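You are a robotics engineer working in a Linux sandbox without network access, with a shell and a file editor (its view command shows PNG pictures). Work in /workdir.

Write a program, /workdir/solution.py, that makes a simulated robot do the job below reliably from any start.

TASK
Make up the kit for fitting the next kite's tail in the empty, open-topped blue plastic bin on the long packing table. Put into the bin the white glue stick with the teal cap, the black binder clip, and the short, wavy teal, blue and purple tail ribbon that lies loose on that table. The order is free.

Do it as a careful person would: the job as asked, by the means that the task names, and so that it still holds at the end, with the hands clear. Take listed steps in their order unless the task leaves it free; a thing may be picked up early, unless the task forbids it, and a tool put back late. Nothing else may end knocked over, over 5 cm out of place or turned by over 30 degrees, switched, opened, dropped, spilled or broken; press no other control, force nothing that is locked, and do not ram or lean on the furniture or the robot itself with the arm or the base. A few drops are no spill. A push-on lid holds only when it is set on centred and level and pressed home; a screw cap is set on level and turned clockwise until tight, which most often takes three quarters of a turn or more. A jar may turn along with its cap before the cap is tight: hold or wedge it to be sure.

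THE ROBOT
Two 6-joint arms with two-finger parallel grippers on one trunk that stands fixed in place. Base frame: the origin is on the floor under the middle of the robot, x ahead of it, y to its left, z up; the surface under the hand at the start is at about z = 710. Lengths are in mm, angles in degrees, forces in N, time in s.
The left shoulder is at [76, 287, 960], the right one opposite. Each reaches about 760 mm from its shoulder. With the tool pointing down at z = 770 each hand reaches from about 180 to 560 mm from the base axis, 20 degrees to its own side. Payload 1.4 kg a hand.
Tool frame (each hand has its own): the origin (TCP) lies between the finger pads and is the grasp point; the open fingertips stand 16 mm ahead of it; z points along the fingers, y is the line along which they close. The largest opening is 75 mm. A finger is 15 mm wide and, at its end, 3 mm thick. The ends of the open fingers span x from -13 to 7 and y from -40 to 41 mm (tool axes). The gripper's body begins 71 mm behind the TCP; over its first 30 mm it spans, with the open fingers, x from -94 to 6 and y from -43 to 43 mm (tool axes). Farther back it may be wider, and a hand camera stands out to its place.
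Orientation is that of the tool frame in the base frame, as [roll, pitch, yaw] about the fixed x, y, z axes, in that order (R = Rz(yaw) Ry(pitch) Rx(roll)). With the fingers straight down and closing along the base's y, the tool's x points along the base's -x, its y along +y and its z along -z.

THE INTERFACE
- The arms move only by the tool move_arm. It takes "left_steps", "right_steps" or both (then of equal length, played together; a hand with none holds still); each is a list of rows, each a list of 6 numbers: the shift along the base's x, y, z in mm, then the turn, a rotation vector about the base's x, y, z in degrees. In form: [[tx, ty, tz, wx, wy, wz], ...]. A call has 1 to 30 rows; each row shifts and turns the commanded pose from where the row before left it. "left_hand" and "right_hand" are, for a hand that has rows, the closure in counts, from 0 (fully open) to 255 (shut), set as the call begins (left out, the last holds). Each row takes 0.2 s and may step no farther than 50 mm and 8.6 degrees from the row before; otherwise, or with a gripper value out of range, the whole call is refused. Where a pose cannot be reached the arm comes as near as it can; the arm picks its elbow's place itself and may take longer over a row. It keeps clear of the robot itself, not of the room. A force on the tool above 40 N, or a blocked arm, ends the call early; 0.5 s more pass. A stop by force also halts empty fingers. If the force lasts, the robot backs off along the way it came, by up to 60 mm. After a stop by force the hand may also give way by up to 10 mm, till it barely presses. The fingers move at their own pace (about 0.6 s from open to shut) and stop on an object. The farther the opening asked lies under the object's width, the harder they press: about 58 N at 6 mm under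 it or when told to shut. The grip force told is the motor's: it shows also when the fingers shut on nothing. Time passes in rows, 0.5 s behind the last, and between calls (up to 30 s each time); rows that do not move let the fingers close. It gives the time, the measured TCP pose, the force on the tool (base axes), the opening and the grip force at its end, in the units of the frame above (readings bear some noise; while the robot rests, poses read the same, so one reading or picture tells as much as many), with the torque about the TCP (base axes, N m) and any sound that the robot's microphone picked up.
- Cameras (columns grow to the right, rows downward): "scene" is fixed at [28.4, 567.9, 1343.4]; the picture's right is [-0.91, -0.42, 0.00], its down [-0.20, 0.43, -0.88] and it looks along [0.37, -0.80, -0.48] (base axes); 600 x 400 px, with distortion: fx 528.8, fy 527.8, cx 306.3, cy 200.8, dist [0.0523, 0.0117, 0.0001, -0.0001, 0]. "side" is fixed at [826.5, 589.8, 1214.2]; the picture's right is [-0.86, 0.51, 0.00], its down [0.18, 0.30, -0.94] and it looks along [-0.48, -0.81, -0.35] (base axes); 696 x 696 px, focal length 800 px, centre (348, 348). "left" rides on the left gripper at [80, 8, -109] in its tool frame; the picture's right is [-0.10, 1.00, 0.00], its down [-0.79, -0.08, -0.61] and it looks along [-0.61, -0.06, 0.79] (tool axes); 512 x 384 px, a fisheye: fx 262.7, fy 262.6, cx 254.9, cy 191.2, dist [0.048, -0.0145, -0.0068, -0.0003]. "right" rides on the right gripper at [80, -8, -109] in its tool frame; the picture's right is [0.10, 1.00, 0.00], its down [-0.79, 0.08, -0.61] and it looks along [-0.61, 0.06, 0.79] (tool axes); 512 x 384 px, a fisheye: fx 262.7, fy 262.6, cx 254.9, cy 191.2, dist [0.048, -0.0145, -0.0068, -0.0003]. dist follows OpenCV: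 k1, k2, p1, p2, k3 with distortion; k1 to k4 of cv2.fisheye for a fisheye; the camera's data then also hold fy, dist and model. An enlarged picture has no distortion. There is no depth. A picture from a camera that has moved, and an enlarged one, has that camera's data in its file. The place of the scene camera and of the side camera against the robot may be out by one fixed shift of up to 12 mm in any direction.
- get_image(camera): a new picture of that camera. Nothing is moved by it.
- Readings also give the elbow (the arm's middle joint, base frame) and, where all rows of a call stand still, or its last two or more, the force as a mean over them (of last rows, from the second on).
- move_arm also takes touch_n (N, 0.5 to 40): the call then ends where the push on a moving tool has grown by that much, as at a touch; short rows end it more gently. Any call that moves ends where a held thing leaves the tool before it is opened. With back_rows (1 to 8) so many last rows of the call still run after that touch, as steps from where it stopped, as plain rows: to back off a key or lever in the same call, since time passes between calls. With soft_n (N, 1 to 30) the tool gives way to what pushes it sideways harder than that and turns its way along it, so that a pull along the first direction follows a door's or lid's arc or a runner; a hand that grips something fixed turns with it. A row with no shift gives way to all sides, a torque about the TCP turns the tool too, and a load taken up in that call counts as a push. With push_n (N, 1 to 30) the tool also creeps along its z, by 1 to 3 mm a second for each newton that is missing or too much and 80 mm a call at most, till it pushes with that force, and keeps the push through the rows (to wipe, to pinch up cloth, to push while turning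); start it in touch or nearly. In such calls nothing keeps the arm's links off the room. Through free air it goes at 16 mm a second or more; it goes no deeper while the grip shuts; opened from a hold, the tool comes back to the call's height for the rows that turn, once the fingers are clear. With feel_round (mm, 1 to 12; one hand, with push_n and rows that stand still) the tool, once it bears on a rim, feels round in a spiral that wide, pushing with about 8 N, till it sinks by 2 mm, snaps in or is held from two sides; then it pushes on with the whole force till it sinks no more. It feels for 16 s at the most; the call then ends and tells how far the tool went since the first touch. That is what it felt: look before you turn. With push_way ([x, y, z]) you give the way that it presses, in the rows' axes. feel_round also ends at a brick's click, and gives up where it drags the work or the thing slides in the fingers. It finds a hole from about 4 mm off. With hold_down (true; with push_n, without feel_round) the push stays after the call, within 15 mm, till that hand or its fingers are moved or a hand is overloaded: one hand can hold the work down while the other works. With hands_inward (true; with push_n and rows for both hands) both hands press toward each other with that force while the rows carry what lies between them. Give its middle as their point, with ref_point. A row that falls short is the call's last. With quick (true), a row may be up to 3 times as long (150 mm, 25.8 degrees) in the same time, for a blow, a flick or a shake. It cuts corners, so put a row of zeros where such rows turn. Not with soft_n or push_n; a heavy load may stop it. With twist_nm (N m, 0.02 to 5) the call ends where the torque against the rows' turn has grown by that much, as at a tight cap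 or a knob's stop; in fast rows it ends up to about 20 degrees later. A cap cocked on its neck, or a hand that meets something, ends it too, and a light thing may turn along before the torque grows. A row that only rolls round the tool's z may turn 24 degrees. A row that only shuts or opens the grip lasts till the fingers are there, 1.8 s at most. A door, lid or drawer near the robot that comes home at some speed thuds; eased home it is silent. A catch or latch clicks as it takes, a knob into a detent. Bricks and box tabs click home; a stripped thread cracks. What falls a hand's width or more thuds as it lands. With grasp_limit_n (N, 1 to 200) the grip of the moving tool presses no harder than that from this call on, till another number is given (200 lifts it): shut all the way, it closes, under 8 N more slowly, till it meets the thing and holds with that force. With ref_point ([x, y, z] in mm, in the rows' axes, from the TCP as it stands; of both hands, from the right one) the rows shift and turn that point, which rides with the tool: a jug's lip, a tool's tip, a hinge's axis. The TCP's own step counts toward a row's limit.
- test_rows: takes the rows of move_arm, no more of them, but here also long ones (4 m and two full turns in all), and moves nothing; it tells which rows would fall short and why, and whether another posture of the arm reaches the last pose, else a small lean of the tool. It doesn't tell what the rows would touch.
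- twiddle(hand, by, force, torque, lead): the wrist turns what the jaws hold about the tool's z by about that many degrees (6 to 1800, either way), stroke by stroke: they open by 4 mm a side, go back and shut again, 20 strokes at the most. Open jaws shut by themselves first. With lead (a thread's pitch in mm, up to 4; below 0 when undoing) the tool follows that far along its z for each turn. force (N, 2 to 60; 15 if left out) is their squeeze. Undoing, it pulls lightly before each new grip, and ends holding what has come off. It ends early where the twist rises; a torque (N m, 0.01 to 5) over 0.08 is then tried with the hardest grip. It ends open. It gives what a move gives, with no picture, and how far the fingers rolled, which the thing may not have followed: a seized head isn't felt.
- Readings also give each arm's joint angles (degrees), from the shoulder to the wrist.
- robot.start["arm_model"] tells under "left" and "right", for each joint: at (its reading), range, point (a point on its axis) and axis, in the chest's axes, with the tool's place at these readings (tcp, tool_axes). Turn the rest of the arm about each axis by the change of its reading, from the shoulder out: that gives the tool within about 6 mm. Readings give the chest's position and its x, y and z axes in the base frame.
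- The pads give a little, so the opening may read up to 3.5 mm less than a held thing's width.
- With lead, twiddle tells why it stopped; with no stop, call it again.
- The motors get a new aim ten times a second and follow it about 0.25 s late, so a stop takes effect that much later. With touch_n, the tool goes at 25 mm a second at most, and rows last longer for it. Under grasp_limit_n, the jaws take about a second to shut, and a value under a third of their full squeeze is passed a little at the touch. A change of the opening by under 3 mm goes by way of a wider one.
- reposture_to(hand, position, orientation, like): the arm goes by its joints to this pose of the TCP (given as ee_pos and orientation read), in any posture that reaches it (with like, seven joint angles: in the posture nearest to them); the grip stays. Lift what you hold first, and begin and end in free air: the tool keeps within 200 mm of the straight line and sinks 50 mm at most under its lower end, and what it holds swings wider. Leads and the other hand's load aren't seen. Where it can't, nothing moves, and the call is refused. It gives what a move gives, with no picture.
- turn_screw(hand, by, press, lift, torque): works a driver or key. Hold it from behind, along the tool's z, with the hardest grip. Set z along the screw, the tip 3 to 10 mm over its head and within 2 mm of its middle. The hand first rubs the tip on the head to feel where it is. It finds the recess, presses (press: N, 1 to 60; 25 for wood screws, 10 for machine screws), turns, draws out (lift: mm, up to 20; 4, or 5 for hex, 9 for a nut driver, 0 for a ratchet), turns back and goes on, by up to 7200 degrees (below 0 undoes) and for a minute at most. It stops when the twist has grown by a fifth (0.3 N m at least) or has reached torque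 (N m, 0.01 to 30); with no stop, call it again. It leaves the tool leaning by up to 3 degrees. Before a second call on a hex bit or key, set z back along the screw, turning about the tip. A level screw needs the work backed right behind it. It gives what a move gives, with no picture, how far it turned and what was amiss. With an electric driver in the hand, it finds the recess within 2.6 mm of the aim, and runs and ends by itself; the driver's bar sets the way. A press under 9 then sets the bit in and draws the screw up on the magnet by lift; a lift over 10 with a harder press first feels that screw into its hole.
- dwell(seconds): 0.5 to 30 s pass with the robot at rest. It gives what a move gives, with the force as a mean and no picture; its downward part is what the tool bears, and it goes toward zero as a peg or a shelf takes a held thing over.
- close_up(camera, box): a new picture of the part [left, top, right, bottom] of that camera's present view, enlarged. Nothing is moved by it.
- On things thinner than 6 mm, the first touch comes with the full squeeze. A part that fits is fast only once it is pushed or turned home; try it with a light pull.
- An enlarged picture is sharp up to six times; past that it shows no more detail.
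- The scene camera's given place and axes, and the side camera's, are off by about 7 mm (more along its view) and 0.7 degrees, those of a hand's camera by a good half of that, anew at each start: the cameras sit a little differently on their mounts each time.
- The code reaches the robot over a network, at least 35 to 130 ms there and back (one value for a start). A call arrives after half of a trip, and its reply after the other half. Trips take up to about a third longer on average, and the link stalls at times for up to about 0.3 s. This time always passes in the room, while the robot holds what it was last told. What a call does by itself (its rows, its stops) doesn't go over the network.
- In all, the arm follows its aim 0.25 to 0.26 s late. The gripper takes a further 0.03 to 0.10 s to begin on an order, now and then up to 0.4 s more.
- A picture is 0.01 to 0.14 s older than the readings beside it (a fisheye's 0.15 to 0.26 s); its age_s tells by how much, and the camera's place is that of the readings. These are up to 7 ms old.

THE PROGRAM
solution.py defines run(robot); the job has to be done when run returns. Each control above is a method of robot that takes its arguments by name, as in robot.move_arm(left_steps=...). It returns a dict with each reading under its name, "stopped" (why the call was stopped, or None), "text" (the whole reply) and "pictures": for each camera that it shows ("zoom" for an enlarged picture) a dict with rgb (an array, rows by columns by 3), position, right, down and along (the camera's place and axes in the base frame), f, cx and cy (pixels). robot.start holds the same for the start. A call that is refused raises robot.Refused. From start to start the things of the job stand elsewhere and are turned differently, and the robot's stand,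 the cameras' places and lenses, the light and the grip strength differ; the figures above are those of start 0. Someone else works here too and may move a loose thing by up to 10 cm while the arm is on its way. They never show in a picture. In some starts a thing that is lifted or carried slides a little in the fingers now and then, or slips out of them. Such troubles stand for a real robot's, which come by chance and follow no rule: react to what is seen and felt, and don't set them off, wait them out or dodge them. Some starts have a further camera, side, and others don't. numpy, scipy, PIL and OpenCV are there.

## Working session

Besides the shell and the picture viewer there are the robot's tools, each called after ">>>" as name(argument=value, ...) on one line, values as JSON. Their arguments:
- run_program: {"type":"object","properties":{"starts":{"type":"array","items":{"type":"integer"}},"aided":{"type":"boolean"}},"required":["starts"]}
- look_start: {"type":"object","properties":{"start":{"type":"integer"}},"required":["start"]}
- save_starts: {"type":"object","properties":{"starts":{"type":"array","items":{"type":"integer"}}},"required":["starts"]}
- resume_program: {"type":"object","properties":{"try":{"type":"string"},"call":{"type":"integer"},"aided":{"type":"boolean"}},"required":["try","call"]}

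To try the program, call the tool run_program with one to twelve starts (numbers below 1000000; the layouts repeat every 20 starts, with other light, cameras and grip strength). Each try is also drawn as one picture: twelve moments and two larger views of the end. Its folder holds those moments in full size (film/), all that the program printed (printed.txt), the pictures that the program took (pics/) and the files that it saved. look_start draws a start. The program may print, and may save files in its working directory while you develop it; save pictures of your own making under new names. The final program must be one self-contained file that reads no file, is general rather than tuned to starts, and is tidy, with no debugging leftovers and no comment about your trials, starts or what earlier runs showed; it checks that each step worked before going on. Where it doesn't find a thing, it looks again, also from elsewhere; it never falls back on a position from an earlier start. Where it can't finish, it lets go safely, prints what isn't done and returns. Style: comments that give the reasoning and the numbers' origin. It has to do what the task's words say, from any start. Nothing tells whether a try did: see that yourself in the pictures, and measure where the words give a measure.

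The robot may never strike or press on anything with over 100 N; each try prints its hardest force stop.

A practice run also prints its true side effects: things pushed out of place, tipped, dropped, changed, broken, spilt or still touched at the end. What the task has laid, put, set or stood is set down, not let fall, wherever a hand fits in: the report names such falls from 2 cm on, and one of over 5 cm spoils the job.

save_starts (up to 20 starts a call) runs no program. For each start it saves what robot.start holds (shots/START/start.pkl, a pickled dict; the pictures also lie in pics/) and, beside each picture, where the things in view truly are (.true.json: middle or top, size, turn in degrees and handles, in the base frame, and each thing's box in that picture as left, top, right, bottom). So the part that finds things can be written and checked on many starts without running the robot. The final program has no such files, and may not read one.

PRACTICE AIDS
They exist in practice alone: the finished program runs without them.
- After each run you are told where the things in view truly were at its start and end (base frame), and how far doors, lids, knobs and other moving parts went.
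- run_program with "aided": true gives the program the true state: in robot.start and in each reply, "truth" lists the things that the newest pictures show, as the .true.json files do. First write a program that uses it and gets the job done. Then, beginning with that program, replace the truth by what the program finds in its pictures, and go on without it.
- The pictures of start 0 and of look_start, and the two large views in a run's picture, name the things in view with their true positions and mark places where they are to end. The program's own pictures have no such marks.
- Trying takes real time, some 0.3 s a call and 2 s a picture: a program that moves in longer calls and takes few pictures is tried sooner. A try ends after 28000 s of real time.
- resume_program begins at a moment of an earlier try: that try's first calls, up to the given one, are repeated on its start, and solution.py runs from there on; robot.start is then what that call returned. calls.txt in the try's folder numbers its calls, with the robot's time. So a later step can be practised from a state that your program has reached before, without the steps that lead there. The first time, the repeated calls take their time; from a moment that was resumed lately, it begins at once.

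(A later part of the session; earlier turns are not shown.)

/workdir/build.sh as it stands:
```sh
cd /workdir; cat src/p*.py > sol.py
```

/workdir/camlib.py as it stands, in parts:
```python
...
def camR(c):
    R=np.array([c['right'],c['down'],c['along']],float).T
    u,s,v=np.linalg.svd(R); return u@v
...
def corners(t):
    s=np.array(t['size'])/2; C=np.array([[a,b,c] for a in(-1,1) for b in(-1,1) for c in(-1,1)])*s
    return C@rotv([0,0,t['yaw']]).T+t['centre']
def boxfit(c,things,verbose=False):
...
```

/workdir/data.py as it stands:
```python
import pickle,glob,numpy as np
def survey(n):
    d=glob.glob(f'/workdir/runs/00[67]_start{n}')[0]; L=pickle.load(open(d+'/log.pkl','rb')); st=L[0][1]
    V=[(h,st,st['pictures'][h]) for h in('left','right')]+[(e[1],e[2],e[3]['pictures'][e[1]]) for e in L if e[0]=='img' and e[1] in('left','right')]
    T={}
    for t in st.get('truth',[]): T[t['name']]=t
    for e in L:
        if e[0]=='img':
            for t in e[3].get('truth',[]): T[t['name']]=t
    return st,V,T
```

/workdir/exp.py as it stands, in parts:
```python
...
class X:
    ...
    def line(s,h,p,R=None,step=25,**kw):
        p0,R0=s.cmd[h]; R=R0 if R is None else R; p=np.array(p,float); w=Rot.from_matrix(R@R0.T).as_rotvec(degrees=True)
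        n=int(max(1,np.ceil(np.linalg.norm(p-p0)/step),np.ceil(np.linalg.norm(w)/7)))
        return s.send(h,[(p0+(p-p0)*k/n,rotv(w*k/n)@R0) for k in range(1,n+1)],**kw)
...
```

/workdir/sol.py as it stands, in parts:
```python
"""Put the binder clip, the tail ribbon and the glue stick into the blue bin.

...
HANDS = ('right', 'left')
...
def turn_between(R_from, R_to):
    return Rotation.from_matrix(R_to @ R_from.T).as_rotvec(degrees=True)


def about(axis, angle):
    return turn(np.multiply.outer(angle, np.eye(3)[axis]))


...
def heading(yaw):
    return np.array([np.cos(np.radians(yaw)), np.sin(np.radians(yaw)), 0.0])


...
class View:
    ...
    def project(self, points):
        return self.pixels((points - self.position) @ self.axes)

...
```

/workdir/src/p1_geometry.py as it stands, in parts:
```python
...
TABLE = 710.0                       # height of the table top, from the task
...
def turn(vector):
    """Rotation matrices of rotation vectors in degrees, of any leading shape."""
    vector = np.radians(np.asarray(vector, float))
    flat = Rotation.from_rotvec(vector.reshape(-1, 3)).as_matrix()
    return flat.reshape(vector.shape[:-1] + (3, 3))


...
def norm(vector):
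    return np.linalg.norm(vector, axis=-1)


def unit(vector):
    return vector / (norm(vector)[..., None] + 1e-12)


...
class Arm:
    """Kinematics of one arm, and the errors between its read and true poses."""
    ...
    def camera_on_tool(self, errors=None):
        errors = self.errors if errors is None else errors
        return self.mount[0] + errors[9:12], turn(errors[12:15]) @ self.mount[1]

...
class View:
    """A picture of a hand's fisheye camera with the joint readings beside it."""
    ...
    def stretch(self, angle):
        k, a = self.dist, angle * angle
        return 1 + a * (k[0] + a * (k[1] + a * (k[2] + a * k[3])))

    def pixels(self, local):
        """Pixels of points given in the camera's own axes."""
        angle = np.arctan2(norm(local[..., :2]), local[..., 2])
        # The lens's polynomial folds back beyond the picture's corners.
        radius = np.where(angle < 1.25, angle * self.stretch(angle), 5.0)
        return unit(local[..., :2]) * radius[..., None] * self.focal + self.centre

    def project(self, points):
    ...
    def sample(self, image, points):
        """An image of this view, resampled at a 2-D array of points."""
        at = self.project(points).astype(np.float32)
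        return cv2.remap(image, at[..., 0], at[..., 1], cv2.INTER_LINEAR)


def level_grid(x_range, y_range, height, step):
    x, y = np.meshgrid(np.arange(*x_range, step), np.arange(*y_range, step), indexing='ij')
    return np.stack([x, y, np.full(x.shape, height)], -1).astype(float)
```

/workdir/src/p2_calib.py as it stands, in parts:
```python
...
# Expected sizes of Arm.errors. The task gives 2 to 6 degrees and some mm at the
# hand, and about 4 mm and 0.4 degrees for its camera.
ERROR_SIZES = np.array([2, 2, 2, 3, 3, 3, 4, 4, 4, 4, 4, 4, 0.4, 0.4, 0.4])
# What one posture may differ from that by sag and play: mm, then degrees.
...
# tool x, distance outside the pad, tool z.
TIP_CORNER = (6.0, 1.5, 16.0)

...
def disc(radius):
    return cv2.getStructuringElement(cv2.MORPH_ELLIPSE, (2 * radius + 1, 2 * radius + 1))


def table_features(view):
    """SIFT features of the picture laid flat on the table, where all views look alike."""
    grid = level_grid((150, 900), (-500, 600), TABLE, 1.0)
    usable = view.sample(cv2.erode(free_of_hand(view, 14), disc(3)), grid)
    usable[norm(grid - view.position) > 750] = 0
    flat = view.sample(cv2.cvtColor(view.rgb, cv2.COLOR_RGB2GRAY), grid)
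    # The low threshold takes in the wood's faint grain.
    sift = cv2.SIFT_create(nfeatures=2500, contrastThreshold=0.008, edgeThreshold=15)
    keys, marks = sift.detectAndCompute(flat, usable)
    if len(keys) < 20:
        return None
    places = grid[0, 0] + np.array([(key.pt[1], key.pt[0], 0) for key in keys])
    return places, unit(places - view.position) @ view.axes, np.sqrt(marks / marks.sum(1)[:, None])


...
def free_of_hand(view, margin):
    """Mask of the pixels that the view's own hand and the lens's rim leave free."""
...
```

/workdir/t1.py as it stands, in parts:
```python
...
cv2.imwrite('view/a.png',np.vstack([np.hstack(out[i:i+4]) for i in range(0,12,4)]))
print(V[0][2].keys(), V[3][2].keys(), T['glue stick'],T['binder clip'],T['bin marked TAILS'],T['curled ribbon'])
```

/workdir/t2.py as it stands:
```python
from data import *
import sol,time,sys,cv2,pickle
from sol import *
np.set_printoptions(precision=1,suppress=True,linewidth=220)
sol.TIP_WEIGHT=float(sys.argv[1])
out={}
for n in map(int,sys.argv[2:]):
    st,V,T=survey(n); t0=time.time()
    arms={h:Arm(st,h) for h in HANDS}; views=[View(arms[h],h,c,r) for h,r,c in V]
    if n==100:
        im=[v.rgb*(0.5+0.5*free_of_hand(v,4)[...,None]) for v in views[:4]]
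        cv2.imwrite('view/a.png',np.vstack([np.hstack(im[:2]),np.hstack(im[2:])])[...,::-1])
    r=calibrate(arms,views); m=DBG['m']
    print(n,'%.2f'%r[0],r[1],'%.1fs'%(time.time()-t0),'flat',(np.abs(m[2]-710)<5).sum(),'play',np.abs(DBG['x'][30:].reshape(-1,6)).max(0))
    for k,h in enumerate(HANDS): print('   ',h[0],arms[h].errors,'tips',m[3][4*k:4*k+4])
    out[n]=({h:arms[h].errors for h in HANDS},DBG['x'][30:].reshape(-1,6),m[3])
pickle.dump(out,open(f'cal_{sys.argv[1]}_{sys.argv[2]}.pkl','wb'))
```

View /workdir/view/a.png

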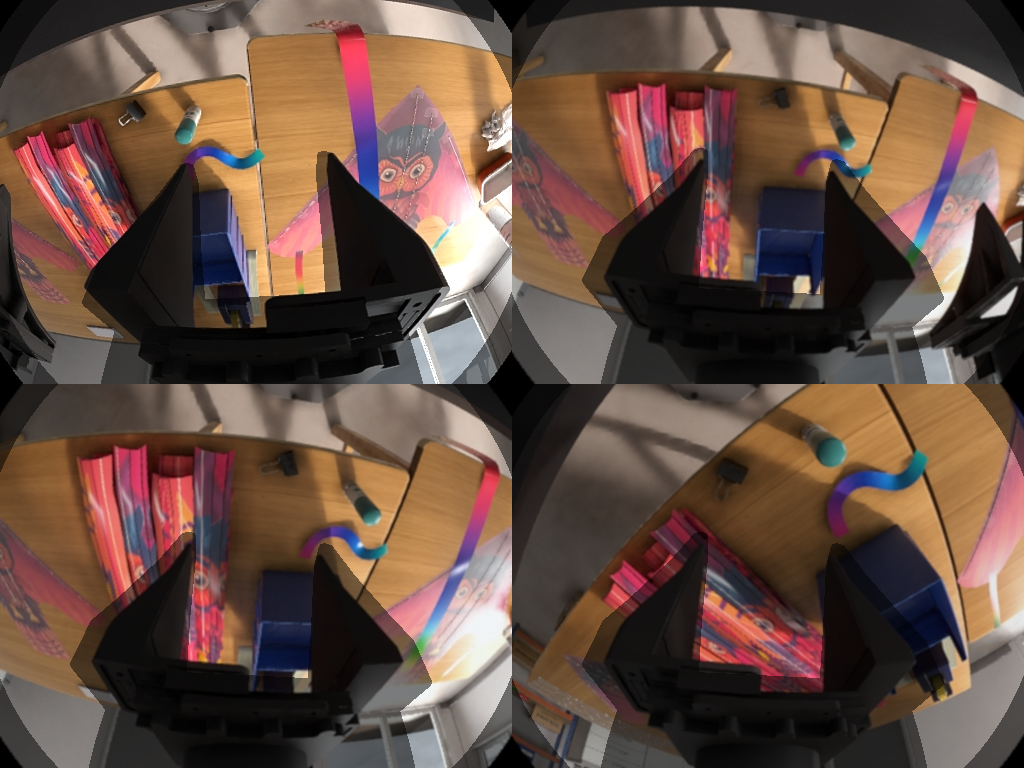

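```bash
cd /workdir; OMP_NUM_THREADS=1 python t2.py 0 108 109 110 111 112 113 >o1.txt & OMP_NUM_THREADS=1 python -m cProfile -s cumtime t2.py 0 114 115 116 117 118 119 > o2.txt; wait; grep -v '^   ' o1.txt; head -18 o2.txt | grep -v '^   '; sed -n 19,50p o2.txt | cut -c1-130; cat > t3.py <<'E'
import pickle,glob,numpy as np
np.set_printoptions(precision=2,suppress=True,linewidth=220)
D={}
for f in glob.glob('cal_0_*.pkl'): D.update(pickle.load(open(f,'rb')))
for k,h in enumerate(('right','left')):
    E=np.array([D[n][0][h] for n in D]); T=np.array([D[n][2][4*k:4*k+4] for n in D])
    print(h,'mean',E.mean(0),'\n   sd',E.std(0),'\n tips',T.mean(0),T.std(0))
print(np.mean([D[n][1] for n in D],0))
E
python t3.py
```

```text
108 0.35 {'right': 2403, 'left': 2776} 21.9s flat 1267 play [0.7 1.1 0.6 0.2 0.2 0.3]
109 0.30 {'right': 1622, 'left': 2058} 17.2s flat 618 play [0.5 0.4 0.2 0.1 0.1 0.2]
110 0.28 {'right': 2257, 'left': 2612} 23.9s flat 983 play [0.7 0.6 0.4 0.1 0.2 0.3]
111 0.32 {'right': 1693, 'left': 1562} 18.7s flat 1229 play [1.  1.1 0.8 0.2 0.1 0.3]
112 0.32 {'right': 1718, 'left': 1666} 15.4s flat 1178 play [0.7 0.7 0.4 0.1 0.1 0.3]
113 0.33 {'right': 1154, 'left': 893} 18.7s flat 617 play [0.8 0.5 0.4 0.2 0.2 0.3]
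114 0.28 {'right': 1625, 'left': 2023} 22.3s flat 801 play [0.5 0.6 0.5 0.1 0.1 0.3]
115 0.32 {'right': 1664, 'left': 1988} 15.3s flat 1658 play [0.8 0.8 0.4 0.2 0.1 0.3]
116 0.25 {'right': 3431, 'left': 3290} 21.8s flat 3191 play [1.1 0.8 0.6 0.2 0.2 0.3]
117 0.30 {'right': 2647, 'left': 2696} 21.5s flat 2471 play [0.8 0.6 0.4 0.2 0.1 0.3]
118 0.32 {'right': 1606, 'left': 1432} 21.4s flat 936 play [0.7 0.4 0.6 0.2 0.3 0.3]
119 0.31 {'right': 2055, 'left': 2623} 24.7s flat 928 play [0.6 0.4 0.4 0.2 0.2 0.3]
         5387474 function calls (5370938 primitive calls) in 128.299 seconds

   Ordered by: cumulative time

   ncalls  tottime  percall  cumtime  percall filename:lineno(function)
    511/1    0.009    0.000  128.301  128.301 {built-in method builtins.exec}
        1    0.005    0.005  128.301  128.301 t2.py:1(<module>)
        6    0.270    0.045  126.937   21.156 sol.py:321(calibrate)
        6   15.114    2.519   99.860   16.643 sol.py:296(matched_rays)
       84    1.244    0.015   66.871    0.796 sol.py:281(table_features)
       84   31.634    0.377   31.634    0.377 {method 'detectAndCompute' of 'cv2.Feature2D' objects}
      168    0.019    0.000   28.904    0.172 sol.py:230(sample)
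      168    2.970    0.018   27.044    0.161 sol.py:211(project)
    23520    7.675    0.000   25.800    0.001 sol.py:204(pixels)
     5580    4.228    0.001   21.606    0.004 sol.py:335(misses)
     5520    0.133    0.000   21.500    0.004 sol.py:355(residuals)
    59232    0.177    0.000   16.773    0.000 sol.py:59(norm)
    59232    7.451    0.000   16.580    0.000 _linalg.py:2623(norm)
    83425   13.046    0.000   13.046    0.000 {method 'reduce' of 'numpy.ufunc' objects}
    34776    3.307    0.000   11.371    0.000 sol.py:63(unit)
    11328    0.152    0.000    7.812    0.001 sol.py:178(camera_pose)
    11328    0.128    0.000    7.299    0.001 sol.py:162(true_pose)
    11328    0.059    0.000    7.171    0.001 sol.py:130(forward)
    11340    1.942    0.000    7.122    0.001 sol.py:120(chain)
     1092    5.249    0.005    5.249    0.005 {method 'argmin' of 'numpy.ndarray' objects}
    69216    5.213    0.000    5.213    0.000 {method 'outer' of 'numpy.ufunc' objects}
      541    4.886    0.009    4.886    0.009 {findHomography}
   294660    1.070    0.000    4.435    0.000 sol.py:67(apply)
       71    0.012    0.000    3.351    0.047 __init__.py:1(<module>)
   294660    0.246    0.000    3.029    0.000 einsumfunc.py:1057(einsum)
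      576    0.007    0.000    2.867    0.005 fromnumeric.py:757(partition)
   294660    2.783    0.000    2.783    0.000 {built-in method numpy._core._multiarray_umath.c_einsum}
right mean [-0.2   0.51 -0.24  0.5   0.59 -0.01  0.11 -1.38  0.06  0.14  1.17 -1.07 -0.21  0.01 -0.03] 
   sd [1.26 0.22 0.47 1.82 1.14 2.52 0.85 1.03 1.   3.78 1.49 2.77 0.21 0.17 0.04] 
 tips [-0.13 -2.03 -2.1  -2.31] [1.58 2.05 1.09 2.25]
left mean [ 0.11  0.93 -0.45 -0.14 -0.01  0.02 -0.11  1.39  0.95  0.06 -0.12 -1.5   0.1  -0.15  0.  ] 
   sd [1.11 0.24 0.66 2.42 1.11 1.94 0.86 1.04 1.16 4.78 1.44 2.52 0.19 0.2  0.04] 
 tips [ 1.97 -2.76 -1.51 -2.98] [1.21 2.61 1.67 2.41]
[[ 0.04 -0.13  0.18 -0.03 -0.12 -0.02]
 [ 0.06  0.11  0.1   0.08 -0.08 -0.01]
 [ 0.02  0.06  0.2   0.09 -0.07  0.01]
 [ 0.14 -0.33 -0.08 -0.05 -0.04 -0.07]
 [ 0.07 -0.24  0.01 -0.02  0.03 -0.13]
 [-0.67  0.36 -0.05 -0.08  0.12  0.19]
 [ 0.09 -0.03 -0.04 -0.02 -0.01  0.02]
 [ 0.3  -0.01 -0.14 -0.04 -0.08 -0.01]
 [ 0.1  -0.09  0.12 -0.03 -0.09  0.04]
 [ 0.01  0.46  0.24  0.04 -0.03  0.1 ]
 [-0.06 -0.01 -0.01  0.05  0.04  0.1 ]
 [-0.47 -0.22 -0.09  0.04  0.05 -0.27]
 [ 0.13  0.05 -0.01  0.01 -0.02 -0.  ]
 [ 0.24  0.02 -0.37  0.07 -0.01  0.06]]
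```

```bash
cd /workdir; python - <<'E'
import re
s=open('src/p1_geometry.py').read()
s=s.replace("    return np.linalg.norm(vector, axis=-1)\n","    return np.sqrt(np.einsum('...i,...i', vector, vector))\n")
s=s.replace("""        angle = np.arctan2(norm(local[..., :2]), local[..., 2])
        # The lens's polynomial folds back beyond the picture's corners.
        radius = np.where(angle < 1.25, angle * self.stretch(angle), 5.0)
        return unit(local[..., :2]) * radius[..., None] * self.focal + self.centre
""","""        aside = np.hypot(local[..., 0], local[..., 1]) + 1e-6
        angle = np.arctan2(aside, local[..., 2])
        # The lens's polynomial folds back beyond the picture's corners.
        radius = np.where(angle < 1.25, angle * self.stretch(angle), 5.0)
        return local[..., :2] * (radius / aside)[..., None] * self.focal + self.centre
""")
open('src/p1_geometry.py','w').write(s)
s=open('src/p2_calib.py').read()
s=s.replace("TIP_CORNER = (6.0, 1.5, 16.0)","TIP_CORNER = (5.3, 2.0, 16.0)")
s=s.replace("""    grid = level_grid((150, 900), (-500, 600), TABLE, 1.0)
    usable = view.sample(cv2.erode(free_of_hand(view, 14), disc(3)), grid)
    usable[norm(grid - view.position) > 750] = 0
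    flat = view.sample(cv2.cvtColor(view.rgb, cv2.COLOR_RGB2GRAY), grid)
""","""    step = 1.25
    grid = level_grid((170, 850), (-450, 500), TABLE, step)
    grey = cv2.cvtColor(view.rgb, cv2.COLOR_RGB2GRAY)
    flat, usable = cv2.split(view.sample(cv2.merge([grey, free_of_hand(view, 16)]), grid))
    usable[norm(grid - view.position) > 700] = 0
""")
s=s.replace("nfeatures=2500","nfeatures=1800")
s=s.replace("places = grid[0, 0] + np.array(","places = grid[0, 0] + step * np.array(")
open('src/p2_calib.py','w').write(s)
E
sh build.sh; OMP_NUM_THREADS=1 python t2.py 1 100 101 102 103 104 105 106 107 108 109 >o1.txt 2>&1 & OMP_NUM_THREADS=1 python t2.py 1 110 111 112 113 114 115 116 117 118 119 > o2.txt; wait; grep -v '^   ' o1.txt o2.txt; sed -i 's/cal_0_/cal_1_/' t3.py; python t3.py | head -6
```

```text
o1.txt:[ WARN:0@1.015] global loadsave.cpp:1063 imwrite_ Unsupported depth image for selected encoder is fallbacked to CV_8U.
o1.txt:100 0.31 {'right': 1469, 'left': 1826} 12.2s flat 1151 play [0.7 0.4 0.4 0.1 0.1 0.2]
o1.txt:101 0.29 {'right': 2142, 'left': 2226} 13.0s flat 1985 play [0.7 0.9 0.7 0.2 0.4 0.3]
o1.txt:102 0.31 {'right': 1594, 'left': 1722} 12.4s flat 1440 play [0.9 0.3 0.5 0.2 0.2 0.3]
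o1.txt:103 0.35 {'right': 1068, 'left': 920} 10.6s flat 483 play [0.4 0.5 0.4 0.1 0.2 0.2]
o1.txt:104 0.31 {'right': 1145, 'left': 1850} 9.8s flat 985 play [0.6 0.4 0.6 0.1 0.1 0.3]
o1.txt:105 0.36 {'right': 1177, 'left': 1144} 10.5s flat 644 play [0.7 0.4 0.3 0.2 0.2 0.2]
o1.txt:106 0.33 {'right': 1553, 'left': 1733} 11.8s flat 842 play [0.8 0.7 0.5 0.2 0.1 0.3]
o1.txt:107 0.34 {'right': 1510, 'left': 1940} 9.8s flat 1612 play [0.6 0.5 0.9 0.2 0.3 0.3]
o1.txt:108 0.34 {'right': 2075, 'left': 2214} 13.3s flat 967 play [0.5 0.4 0.6 0.1 0.1 0.3]
o1.txt:109 0.32 {'right': 1459, 'left': 1759} 13.2s flat 494 play [0.5 0.4 0.4 0.1 0.2 0.2]
o2.txt:110 0.29 {'right': 1967, 'left': 2244} 14.5s flat 782 play [0.6 0.6 0.3 0.1 0.2 0.3]
o2.txt:111 0.32 {'right': 1520, 'left': 1437} 10.7s flat 1097 play [1.  0.7 0.6 0.2 0.1 0.4]
o2.txt:112 0.32 {'right': 1614, 'left': 1492} 9.1s flat 1081 play [0.5 0.7 0.6 0.2 0.1 0.3]
o2.txt:113 0.35 {'right': 1033, 'left': 867} 9.4s flat 546 play [0.7 0.4 0.5 0.2 0.2 0.2]
o2.txt:114 0.28 {'right': 1486, 'left': 1744} 10.2s flat 601 play [0.6 0.5 0.3 0.1 0.1 0.3]
o2.txt:115 0.31 {'right': 1587, 'left': 1901} 10.5s flat 1583 play [0.7 0.7 0.5 0.2 0.1 0.3]
o2.txt:116 0.25 {'right': 2839, 'left': 2793} 12.0s flat 2568 play [1.  0.7 0.5 0.2 0.2 0.4]
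o2.txt:117 0.30 {'right': 2658, 'left': 2664} 12.0s flat 2508 play [0.7 0.8 0.5 0.2 0.1 0.3]
o2.txt:118 0.34 {'right': 1549, 'left': 1410} 12.2s flat 826 play [0.6 0.8 0.5 0.2 0.2 0.2]
o2.txt:119 0.33 {'right': 1830, 'left': 2240} 12.9s flat 732 play [0.6 0.5 0.4 0.2 0.2 0.3]
right mean [-0.23  0.59 -0.51  0.71  0.6   0.11  0.16 -1.39  0.59  0.44  0.41 -0.41 -0.22 -0.01 -0.1 ] 
   sd [1.2  0.3  0.46 1.63 1.15 2.51 0.85 1.16 0.61 3.69 1.86 4.75 0.23 0.17 0.1 ] 
 tips [-0.11  0.01 -0.39 -0.04] [0.33 0.26 0.32 0.36]
left mean [ 0.18  0.97 -0.89  0.25  0.09  0.01 -0.15  1.39  1.85 -0.02  0.14  0.5   0.15 -0.14 -0.02] 
   sd [1.06 0.26 0.38 2.46 1.1  1.97 0.85 1.16 0.92 4.84 1.5  4.39 0.18 0.19 0.09] 
 tips [ 0.35  0.14 -0.17 -0.15] [0.41 0.52 0.3  0.33]
```

```bash
cd /workdir; python - <<'E'
s=open('src/p1_geometry.py').read()
s=s.replace("        return self.mount[0] + errors[9:12], turn(errors[12:15]) @ self.mount[1]","        offset, axes = self.mount\n        return offset + axes @ errors[9:12], turn(errors[12:15]) @ axes")
open('src/p1_geometry.py','w').write(s)
s=open('src/p2_calib.py').read()
s=s.replace("[2, 2, 2, 3, 3, 3, 4, 4, 4, 4, 4, 4, 0.4, 0.4, 0.4]","[2, 2, 2, 3, 3, 3, 3, 3, 3, 2, 2, 6, 0.3, 0.3, 0.3]")
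s=s.replace("and about 4 mm and 0.4 degrees for its camera.","and for its camera about 4 mm, more along the view, and 0.4 degrees.")
open('src/p2_calib.py','w').write(s)
E
sh build.sh; OMP_NUM_THREADS=1 python t2.py 1 100 101 102 103 104 105 106 107 108 109 >o1.txt 2>&1 & OMP_NUM_THREADS=1 python t2.py 1 110 111 112 113 114 115 116 117 118 119 > o2.txt; wait;  python t3.py | head -6
cat >> data.py <<'E'
_C={}
def calibrated(n):
    import sol
    if not _C:
        for f in glob.glob('/workdir/cal_1_*.pkl'): _C.update(pickle.load(open(f,'rb')))
    st,V,T=survey(n); arms={h:sol.Arm(st,h) for h in sol.HANDS}
    for h in arms: arms[h].errors=_C[n][0][h]
    return arms,[sol.View(arms[h],h,c,r) for h,r,c in V],T
E
cat > t4.py <<'E'
from data import *
from sol import *
out=[]
for n in range(100,120):
    arms,views,T=calibrated(n); g=level_grid((180,600),(-230,230),713,1.4); S=[]
    for v in views:
        o=v.sample(v.rgb,g).astype(np.float32); m=v.sample(free_of_hand(v,4),g); o[m==0]=np.nan; S.append(o)
    im=np.nan_to_num(np.nanmedian(S,0)).astype(np.uint8)
    for k in('binder clip','glue stick','curled ribbon'):
        c=T[k]['centre']; cv2.drawMarker(im,(int((c[1]+230)/1.4),int((c[0]-180)/1.4)),(0,255,0),0,7)
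    cv2.putText(im,str(n),(3,14),0,.5,(255,255,0)); out.append(im)
cv2.imwrite('view/a.png',np.vstack([np.hstack(out[i:i+5]) for i in range(0,20,5)])[...,::-1])
E
python t4.py 2>&1 | tail -1
```

```text
right mean [-0.28  0.56 -0.51  0.73  0.59  0.05  0.1  -1.18  0.4   0.53 -0.04 -0.64 -0.2  -0.02 -0.07] 
   sd [1.26 0.31 0.45 1.61 1.15 2.52 0.5  0.99 0.43 1.64 1.74 6.04 0.19 0.15 0.06] 
 tips [-0.08 -0.   -0.39 -0.07] [0.28 0.28 0.33 0.5 ]
left mean [ 0.17  0.9  -0.92  0.31  0.09 -0.01 -0.1   1.18  1.25  0.1  -0.21  0.38  0.13 -0.11 -0.01] 
   sd [1.11 0.24 0.37 2.45 1.11 1.99 0.5  0.99 0.65 1.31 2.54 6.33 0.15 0.16 0.06] 
 tips [ 0.36  0.11 -0.15 -0.22] [0.37 0.5  0.2  0.47]
```

View /workdir/view/a.png

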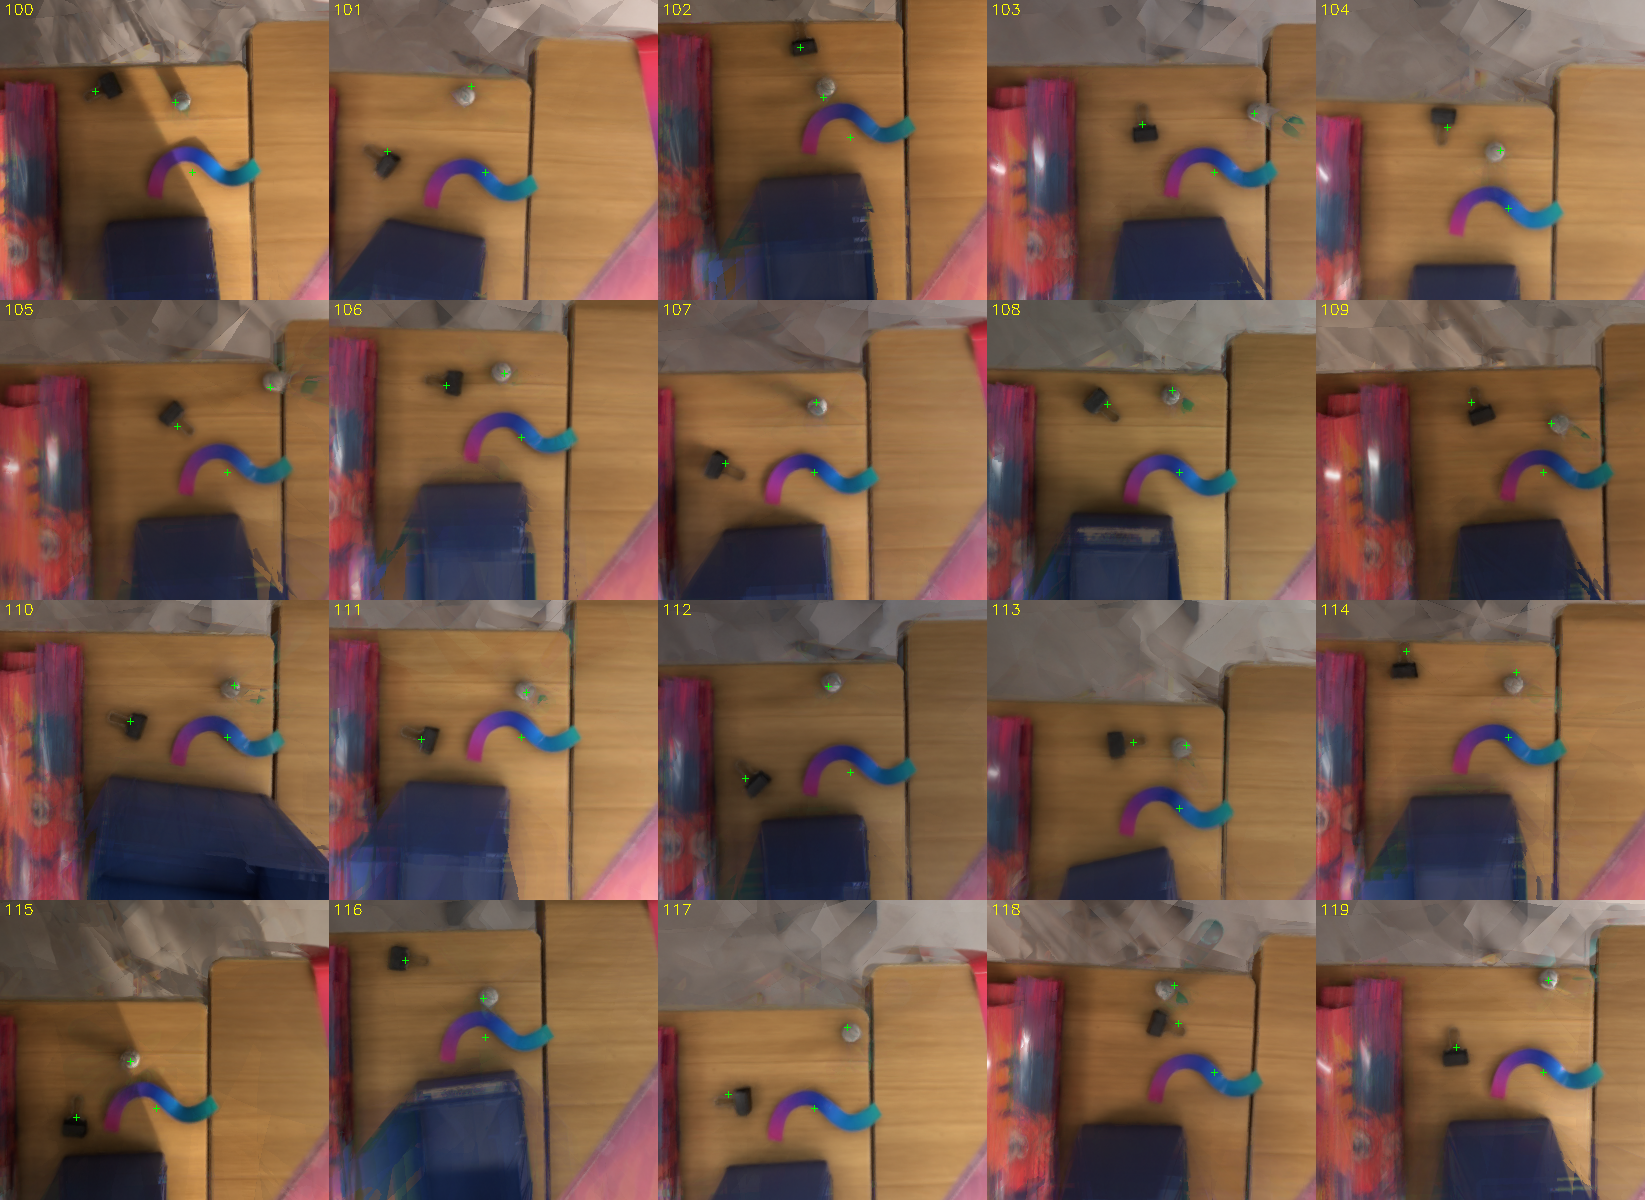

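>>> save_starts(starts=[101,102,114,118,107])

```text
shots/101: start.pkl, pics/000_scene.true.json, pics/000_right.true.json, pics/000_left.true.json, pics/000_side.true.json
shots/102: start.pkl, pics/000_scene.true.json, pics/000_right.true.json, pics/000_left.true.json, pics/000_side.true.json
shots/114: start.pkl, pics/000_scene.true.json, pics/000_right.true.json, pics/000_left.true.json, pics/000_side.true.json
shots/118: start.pkl, pics/000_scene.true.json, pics/000_right.true.json, pics/000_left.true.json, pics/000_side.true.json
shots/107: start.pkl, pics/000_scene.true.json, pics/000_right.true.json, pics/000_left.true.json, pics/000_side.true.json
```

```bash
cd /workdir; cat > t5.py <<'E'
from data import *
import json,camlib
from sol import *
np.set_printoptions(precision=1,suppress=True,linewidth=220)
for n in (101,102,114,118,107):
    arms,views,T=calibrated(n); st,_,_=survey(n); print(n,st['chest position'],st['chest axes'][0],[T[k]['centre'] for k in('glue stick','curled ribbon')])
    for v in views[:2]:
        th=json.load(open(glob.glob(f'shots/{n}/pics/*_{v.hand}.true.json')[0])); th=th['things'] if isinstance(th,dict) else th
        c=st['pictures'][v.hand]; 
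        try:
            x,e,k=camlib.boxfit(c,th); print('  ',v.hand,'true-read',x,'%.1f'%e,k,' cal-read',v.position-c['position'],turn_between(camlib.camR(c),v.axes), arms[v.hand].errors[:9])
        except Exception as e: print(e)
E
python t5.py
```

```text
101 [-0.1, -0.0, 960.0] [1.0, 0.0004, 0.0] [[301.0, -31.0, 758.0], [422.0, -11.0, 714.0]]
   left true-read [-2.3 41.4 52.4  1.1 -3.3 -1.5] 6.9 3  cal-read [21.8 -0.7 -6.4] [ 0.1 -6.  -3.7] [ 2.5  0.8 -1.4 -5.2  0.2 -1.2 -1.1  3.4  2.2]
   right true-read [15.6 15.9 37.1 -1.9  4.4 -3.1] 43.9 3  cal-read [ 5.3 -0.2  2.6] [ 0.9  1.4 -5.7] [-2.8  1.  -0.8  0.8 -1.1  2.9  1.1 -3.4  1. ]
102 [0.0, -0.1, 960.1] [1.0, 0.0, 0.0] [[316.0, 1.0, 758.0], [372.0, 39.0, 714.0]]
   left true-read [11.6 17.4 17.1  2.2  4.3  2.2] 5.1 3  cal-read [-6.4  5.3  4.7] [4.4 3.2 2.5] [-0.8  1.  -0.4  5.   1.6  1.8  0.4  0.5  0.6]
   right true-read [ 4.7 -7.1  8.2 -2.2  0.6  0.2] 14.0 3  cal-read [-6.4  0.7  8.4] [-2.9  1.1  0.7] [ 1.1  0.7 -1.   3.3  1.6  0.4 -0.4 -0.5  0.9]
114 [0.1, -0.1, 960.0] [1.0, 0.0004, 0.0] [[282.0, 50.0, 758.0], [372.0, 39.0, 714.0]]
   left true-read [ -0.1 -13.6  15.3  -3.   -1.3   0.3] 31.7 3  cal-read [ 9.2 -9.  -3.2] [-3.5 -3.  -1.2] [ 0.6  0.7 -1.3 -3.6 -0.7 -0.6 -0.4  0.8  1. ]
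   right true-read [ 5.5 20.7 -9.2 -1.  -1.7 -0.8] 18.5 3  cal-read [ 18.7   3.2 -12.5] [ 1.  -1.5 -1.5] [-1.1  0.7 -1.  -1.4  0.4  0.5  0.4 -0.8 -0.2]
118 [-0.1, 0.1, 960.0] [1.0, 0.0, 0.0] [[300.0, 32.0, 758.0], [422.0, 89.0, 714.0]]
   left true-read [-13.   -7.1  36.6  -1.8  -0.9  -0.7] 4.3 3  cal-read [-10.4  -7.2   9.7] [-3.4 -2.6 -3.5] [ 2.3  1.1 -2.  -2.8 -1.6 -1.1 -1.1  1.3  1.5]
   right true-read [ 17.  -18.    9.1  -1.7   2.9   3.5] 9.7 3  cal-read [  8.4 -17.1   3.8] [-2.6  2.1 -0.1] [-3.   0.7 -0.1  3.3  0.9 -2.8  1.1 -1.3  0.7]
107 [0.0, -0.0, 960.0] [1.0, 0.0004, 0.0] [[323.0, -8.0, 758.0], [422.0, -11.0, 714.0]]
   left true-read [-1.5  4.   1.2 -0.8  1.9  5.6] 4.5 3  cal-read [ 0.9 -6.6  0.8] [ 1.4 -0.1  3.9] [-0.4  0.8 -0.7  0.3  1.2  3.4  0.3  0.2  1.5]
   right true-read [ 2.4  2.3 -6.3 -1.  -2.5  2.6] 13.9 3  cal-read [ 8.5 -0.2 -8.5] [-0.8 -2.7  3. ] [ 1.1  0.5 -0.9 -1.5  2.  -1.8 -0.3 -0.2  1.3]
```

```bash
cd /workdir; cat > t6.py <<'E'
from data import *
from sol import *
np.set_printoptions(precision=2,suppress=True,linewidth=220)
W=[];ims=[]
for n in range(100,120):
    arms,views,T=calibrated(n)
    for h in HANDS:
        ws=[]
        for v in views:
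            if v.hand!=h: continue
            hsv=cv2.cvtColor(v.rgb.astype(np.float32)/255,cv2.COLOR_RGB2HSV)
            m=(hsv[...,0]>20)&(hsv[...,0]<50)&(hsv[...,1]>.35)&(hsv[...,1]<.8)&(hsv[...,2]>.25)&(hsv[...,2]<.95)
            ws.append(np.median(v.rgb[m],0))
        ws=np.array(ws); W.append(np.r_[np.median(ws[:,[0,2]]/ws[:,[1]],0),np.std(ws[:,[0,2]]/ws[:,[1]],0),ws[:,1].min(),ws[:,1].max()])
W=np.array(W); print(W.min(0),W.mean(0),W.max(0),sep='\n')
for n in (100,102,104,108,112,115,116,119):
    arms,views,T=calibrated(n)
    for v in (views[3],views[9]):
        c=np.array(T['binder clip']['centre']); u=v.project(c).astype(int); u=np.clip(u,35,[477,349]); a=v.rgb[u[1]-35:u[1]+35,u[0]-35:u[0]+35]
        c=np.array(T['glue stick']['centre'])+[0,0,10]; u=v.project(c).astype(int); u=np.clip(u,45,[467,339]); b=v.rgb[u[1]-45:u[1]+45,u[0]-45:u[0]+45]
        ims+=[cv2.resize(a,(200,200),interpolation=cv2.INTER_CUBIC),cv2.resize(b,(200,200),interpolation=cv2.INTER_CUBIC)]
cv2.imwrite('view/a.png',np.vstack([np.hstack(ims[i:i+8]) for i in range(0,32,8)])[...,::-1])
E
python t6.py
```

```text
[ 1.28  0.54  0.01  0.01 75.   84.  ]
[  1.38   0.61   0.02   0.01  97.45 120.5 ]
[  1.46   0.66   0.03   0.03 125.   142.  ]
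```

View /workdir/view/a.png

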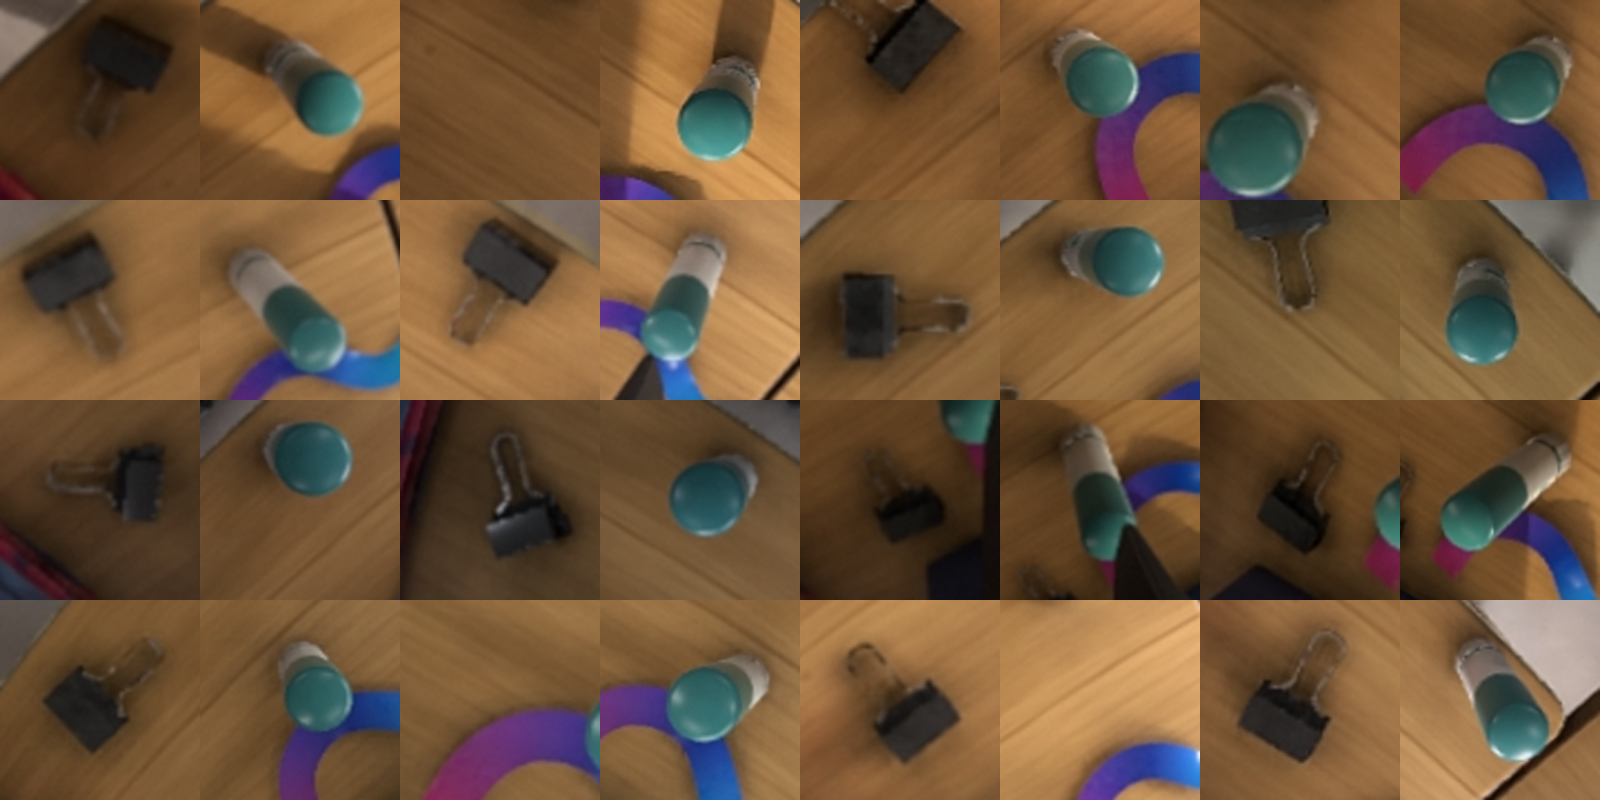

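```bash
cd /workdir; cat > t7.py <<'E'
from data import *
from sol import *
import camlib
ims=[]
X,Z,Z0=170,840,780
def lines():
    y=np.arange(-450,451,10.)
    return [(np.c_[X+0*y,y,Z+0*y],(0,255,0)),(np.c_[X+0*y,y,Z0+0*y],(255,0,0))]
for n in (104,101):
    arms,views,T=calibrated(n); st,_,_=survey(n)
    for v in (views[0],views[1],views[3],views[7],views[9],views[13]):
        im=(255*(v.rgb/255.)**.55).astype(np.uint8)
        for P,c in lines():
            for u in v.project(P): cv2.circle(im,tuple(u.round().astype(int)),1,c,-1)
        ims.append(im[:,:])
cv2.imwrite('view/a.png',cv2.resize(np.vstack([np.hstack(ims[i:i+3]) for i in range(0,12,3)])[...,::-1],None,fx=.9,fy=.9))
E
python t7.py
```

```text
(no output)
```

View /workdir/view/a.png

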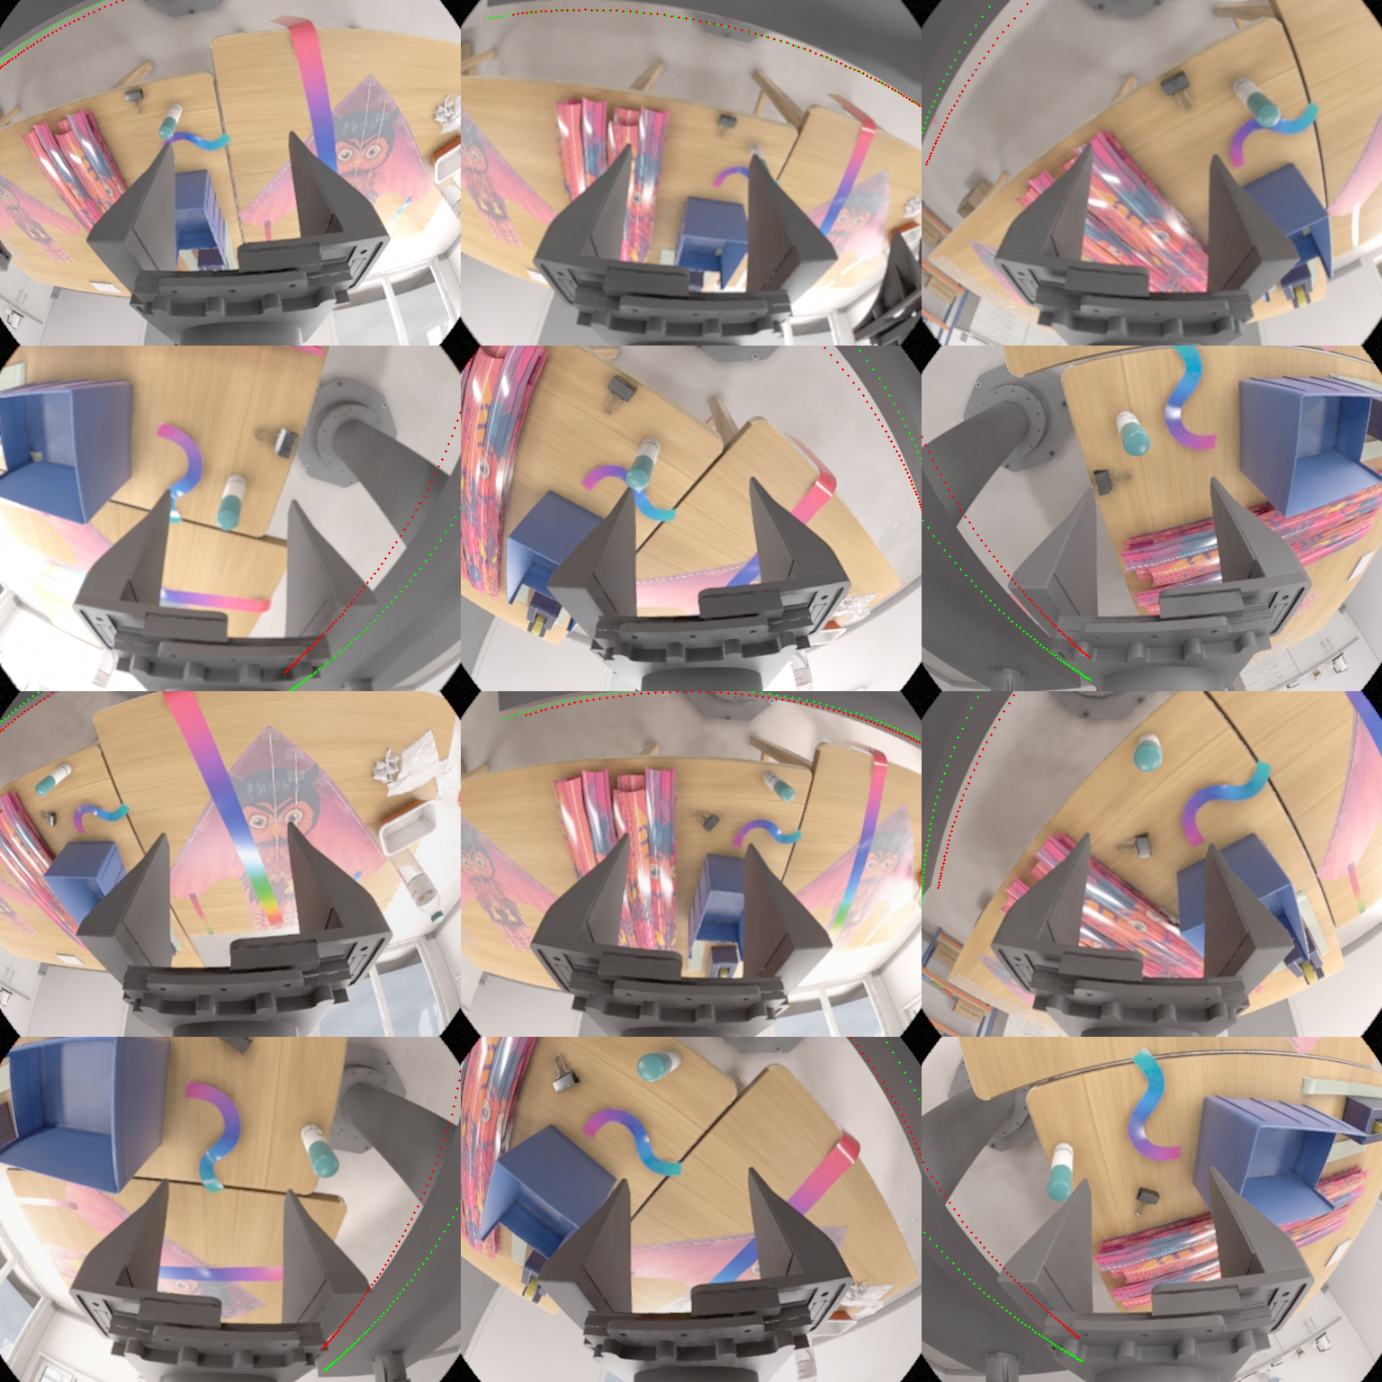

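```bash
cd /workdir; cat > t8.py <<'E'
from data import *
from sol import *
H={k:np.zeros((360,100)) for k in('bin','cap','ribbon','disp','clip','body','wood')}
def add(k,hsv,u,r=1):
    u=np.atleast_2d(u).round().astype(int)
    for a,b in u:
        if 5<a<507 and 5<b<379 and free[b,a]:
            p=hsv[b-r:b+r+1,a-r:a+r+1].reshape(-1,3); np.add.at(H[k],(p[:,0].astype(int)%360,np.minimum(p[:,1]*100,99).astype(int)),1)
SH=[(1,-8),(-12,8),(14,-4),(0,-6),(-1,7),(6,-2),(0,2),(-5,0),(-7,1),(-1,-10),(-5,4),(4,1),(4,-7),(-4,5),(-16,3),(3,1),(2,-7),(-7,-4),(-6,13),(2,0)]
rng=np.random.default_rng(0)
for n in range(100,120):
    arms,views,T=calibrated(n); sh=-np.r_[SH[n-100],0]
    for v in views:
        hsv=cv2.cvtColor(v.rgb.astype(np.float32)/255,cv2.COLOR_RGB2HSV)
        m=(hsv[...,0]>20)&(hsv[...,0]<50)&(hsv[...,1]>.35)&(hsv[...,1]<.8)&(hsv[...,2]>.25)&(hsv[...,2]<.95)
        w=np.median(v.rgb[m],0); rgb=v.rgb*(np.array([1.38,1,.61])*110/w)
        hsv=cv2.cvtColor(rgb.astype(np.float32)/255,cv2.COLOR_RGB2HSV); free=free_of_hand(v,6)
        b=T['bin marked TAILS']; P=rng.uniform([-100,-60,10],[100,60,100],(40,3))@about(2,b['yaw']-90).T+[*b['centre'][:2],710]+sh
        add('bin',hsv,v.project(P),0)
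        g=np.array(T['glue stick']['centre'])+sh; add('cap',hsv,v.project(g+[[0,0,45],[0,0,30]]),2)
        if np.hypot(*(g-v.position)[:2])>130: add('body',hsv,v.project(g+[[0,0,-30]]),2)
        r=np.array(T['curled ribbon']['centre'])+sh-[422,39,714]
        add('ribbon',hsv,v.project(r+[[450,-24,711],[420,-15,711],[401,18,713],[412,48,718],[425,68,716],[437,90,712],[422,115,711]]),1)
        c=T['binder clip']; add('clip',hsv,v.project(np.array(c['centre'])+sh+15*heading(c['yaw']-90)),2)
        add('wood',hsv,v.project(r+[[330,250,710],[380,-60,710],[360,70,710],[460,40,710]]),2)
        add('disp',hsv,v.project(r+[[765,-5,740]]),2)
ims=[]
for k,h in H.items():
    im=np.log1p(h/h.sum()*20000).T; im=cv2.applyColorMap((255*im/im.max()).astype(np.uint8),cv2.COLORMAP_INFERNO); im=cv2.resize(im,None,fx=2,fy=2)
    for x in range(0,360,30): cv2.line(im,(2*x,0),(2*x,200),(70,70,70)); cv2.putText(im,str(x),(2*x+2,196),0,.35,(255,255,255))
    for y in range(0,100,20): cv2.line(im,(0,2*y),(720,2*y),(70,70,70))
    cv2.putText(im,k,(200,20),0,.6,(0,255,0)); ims.append(im)
ims.append(im*0)
cv2.imwrite('view/a.png',np.vstack([np.hstack(ims[i:i+2]) for i in range(0,8,2)]))
E
python t8.py
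```

```text
(no output)
```

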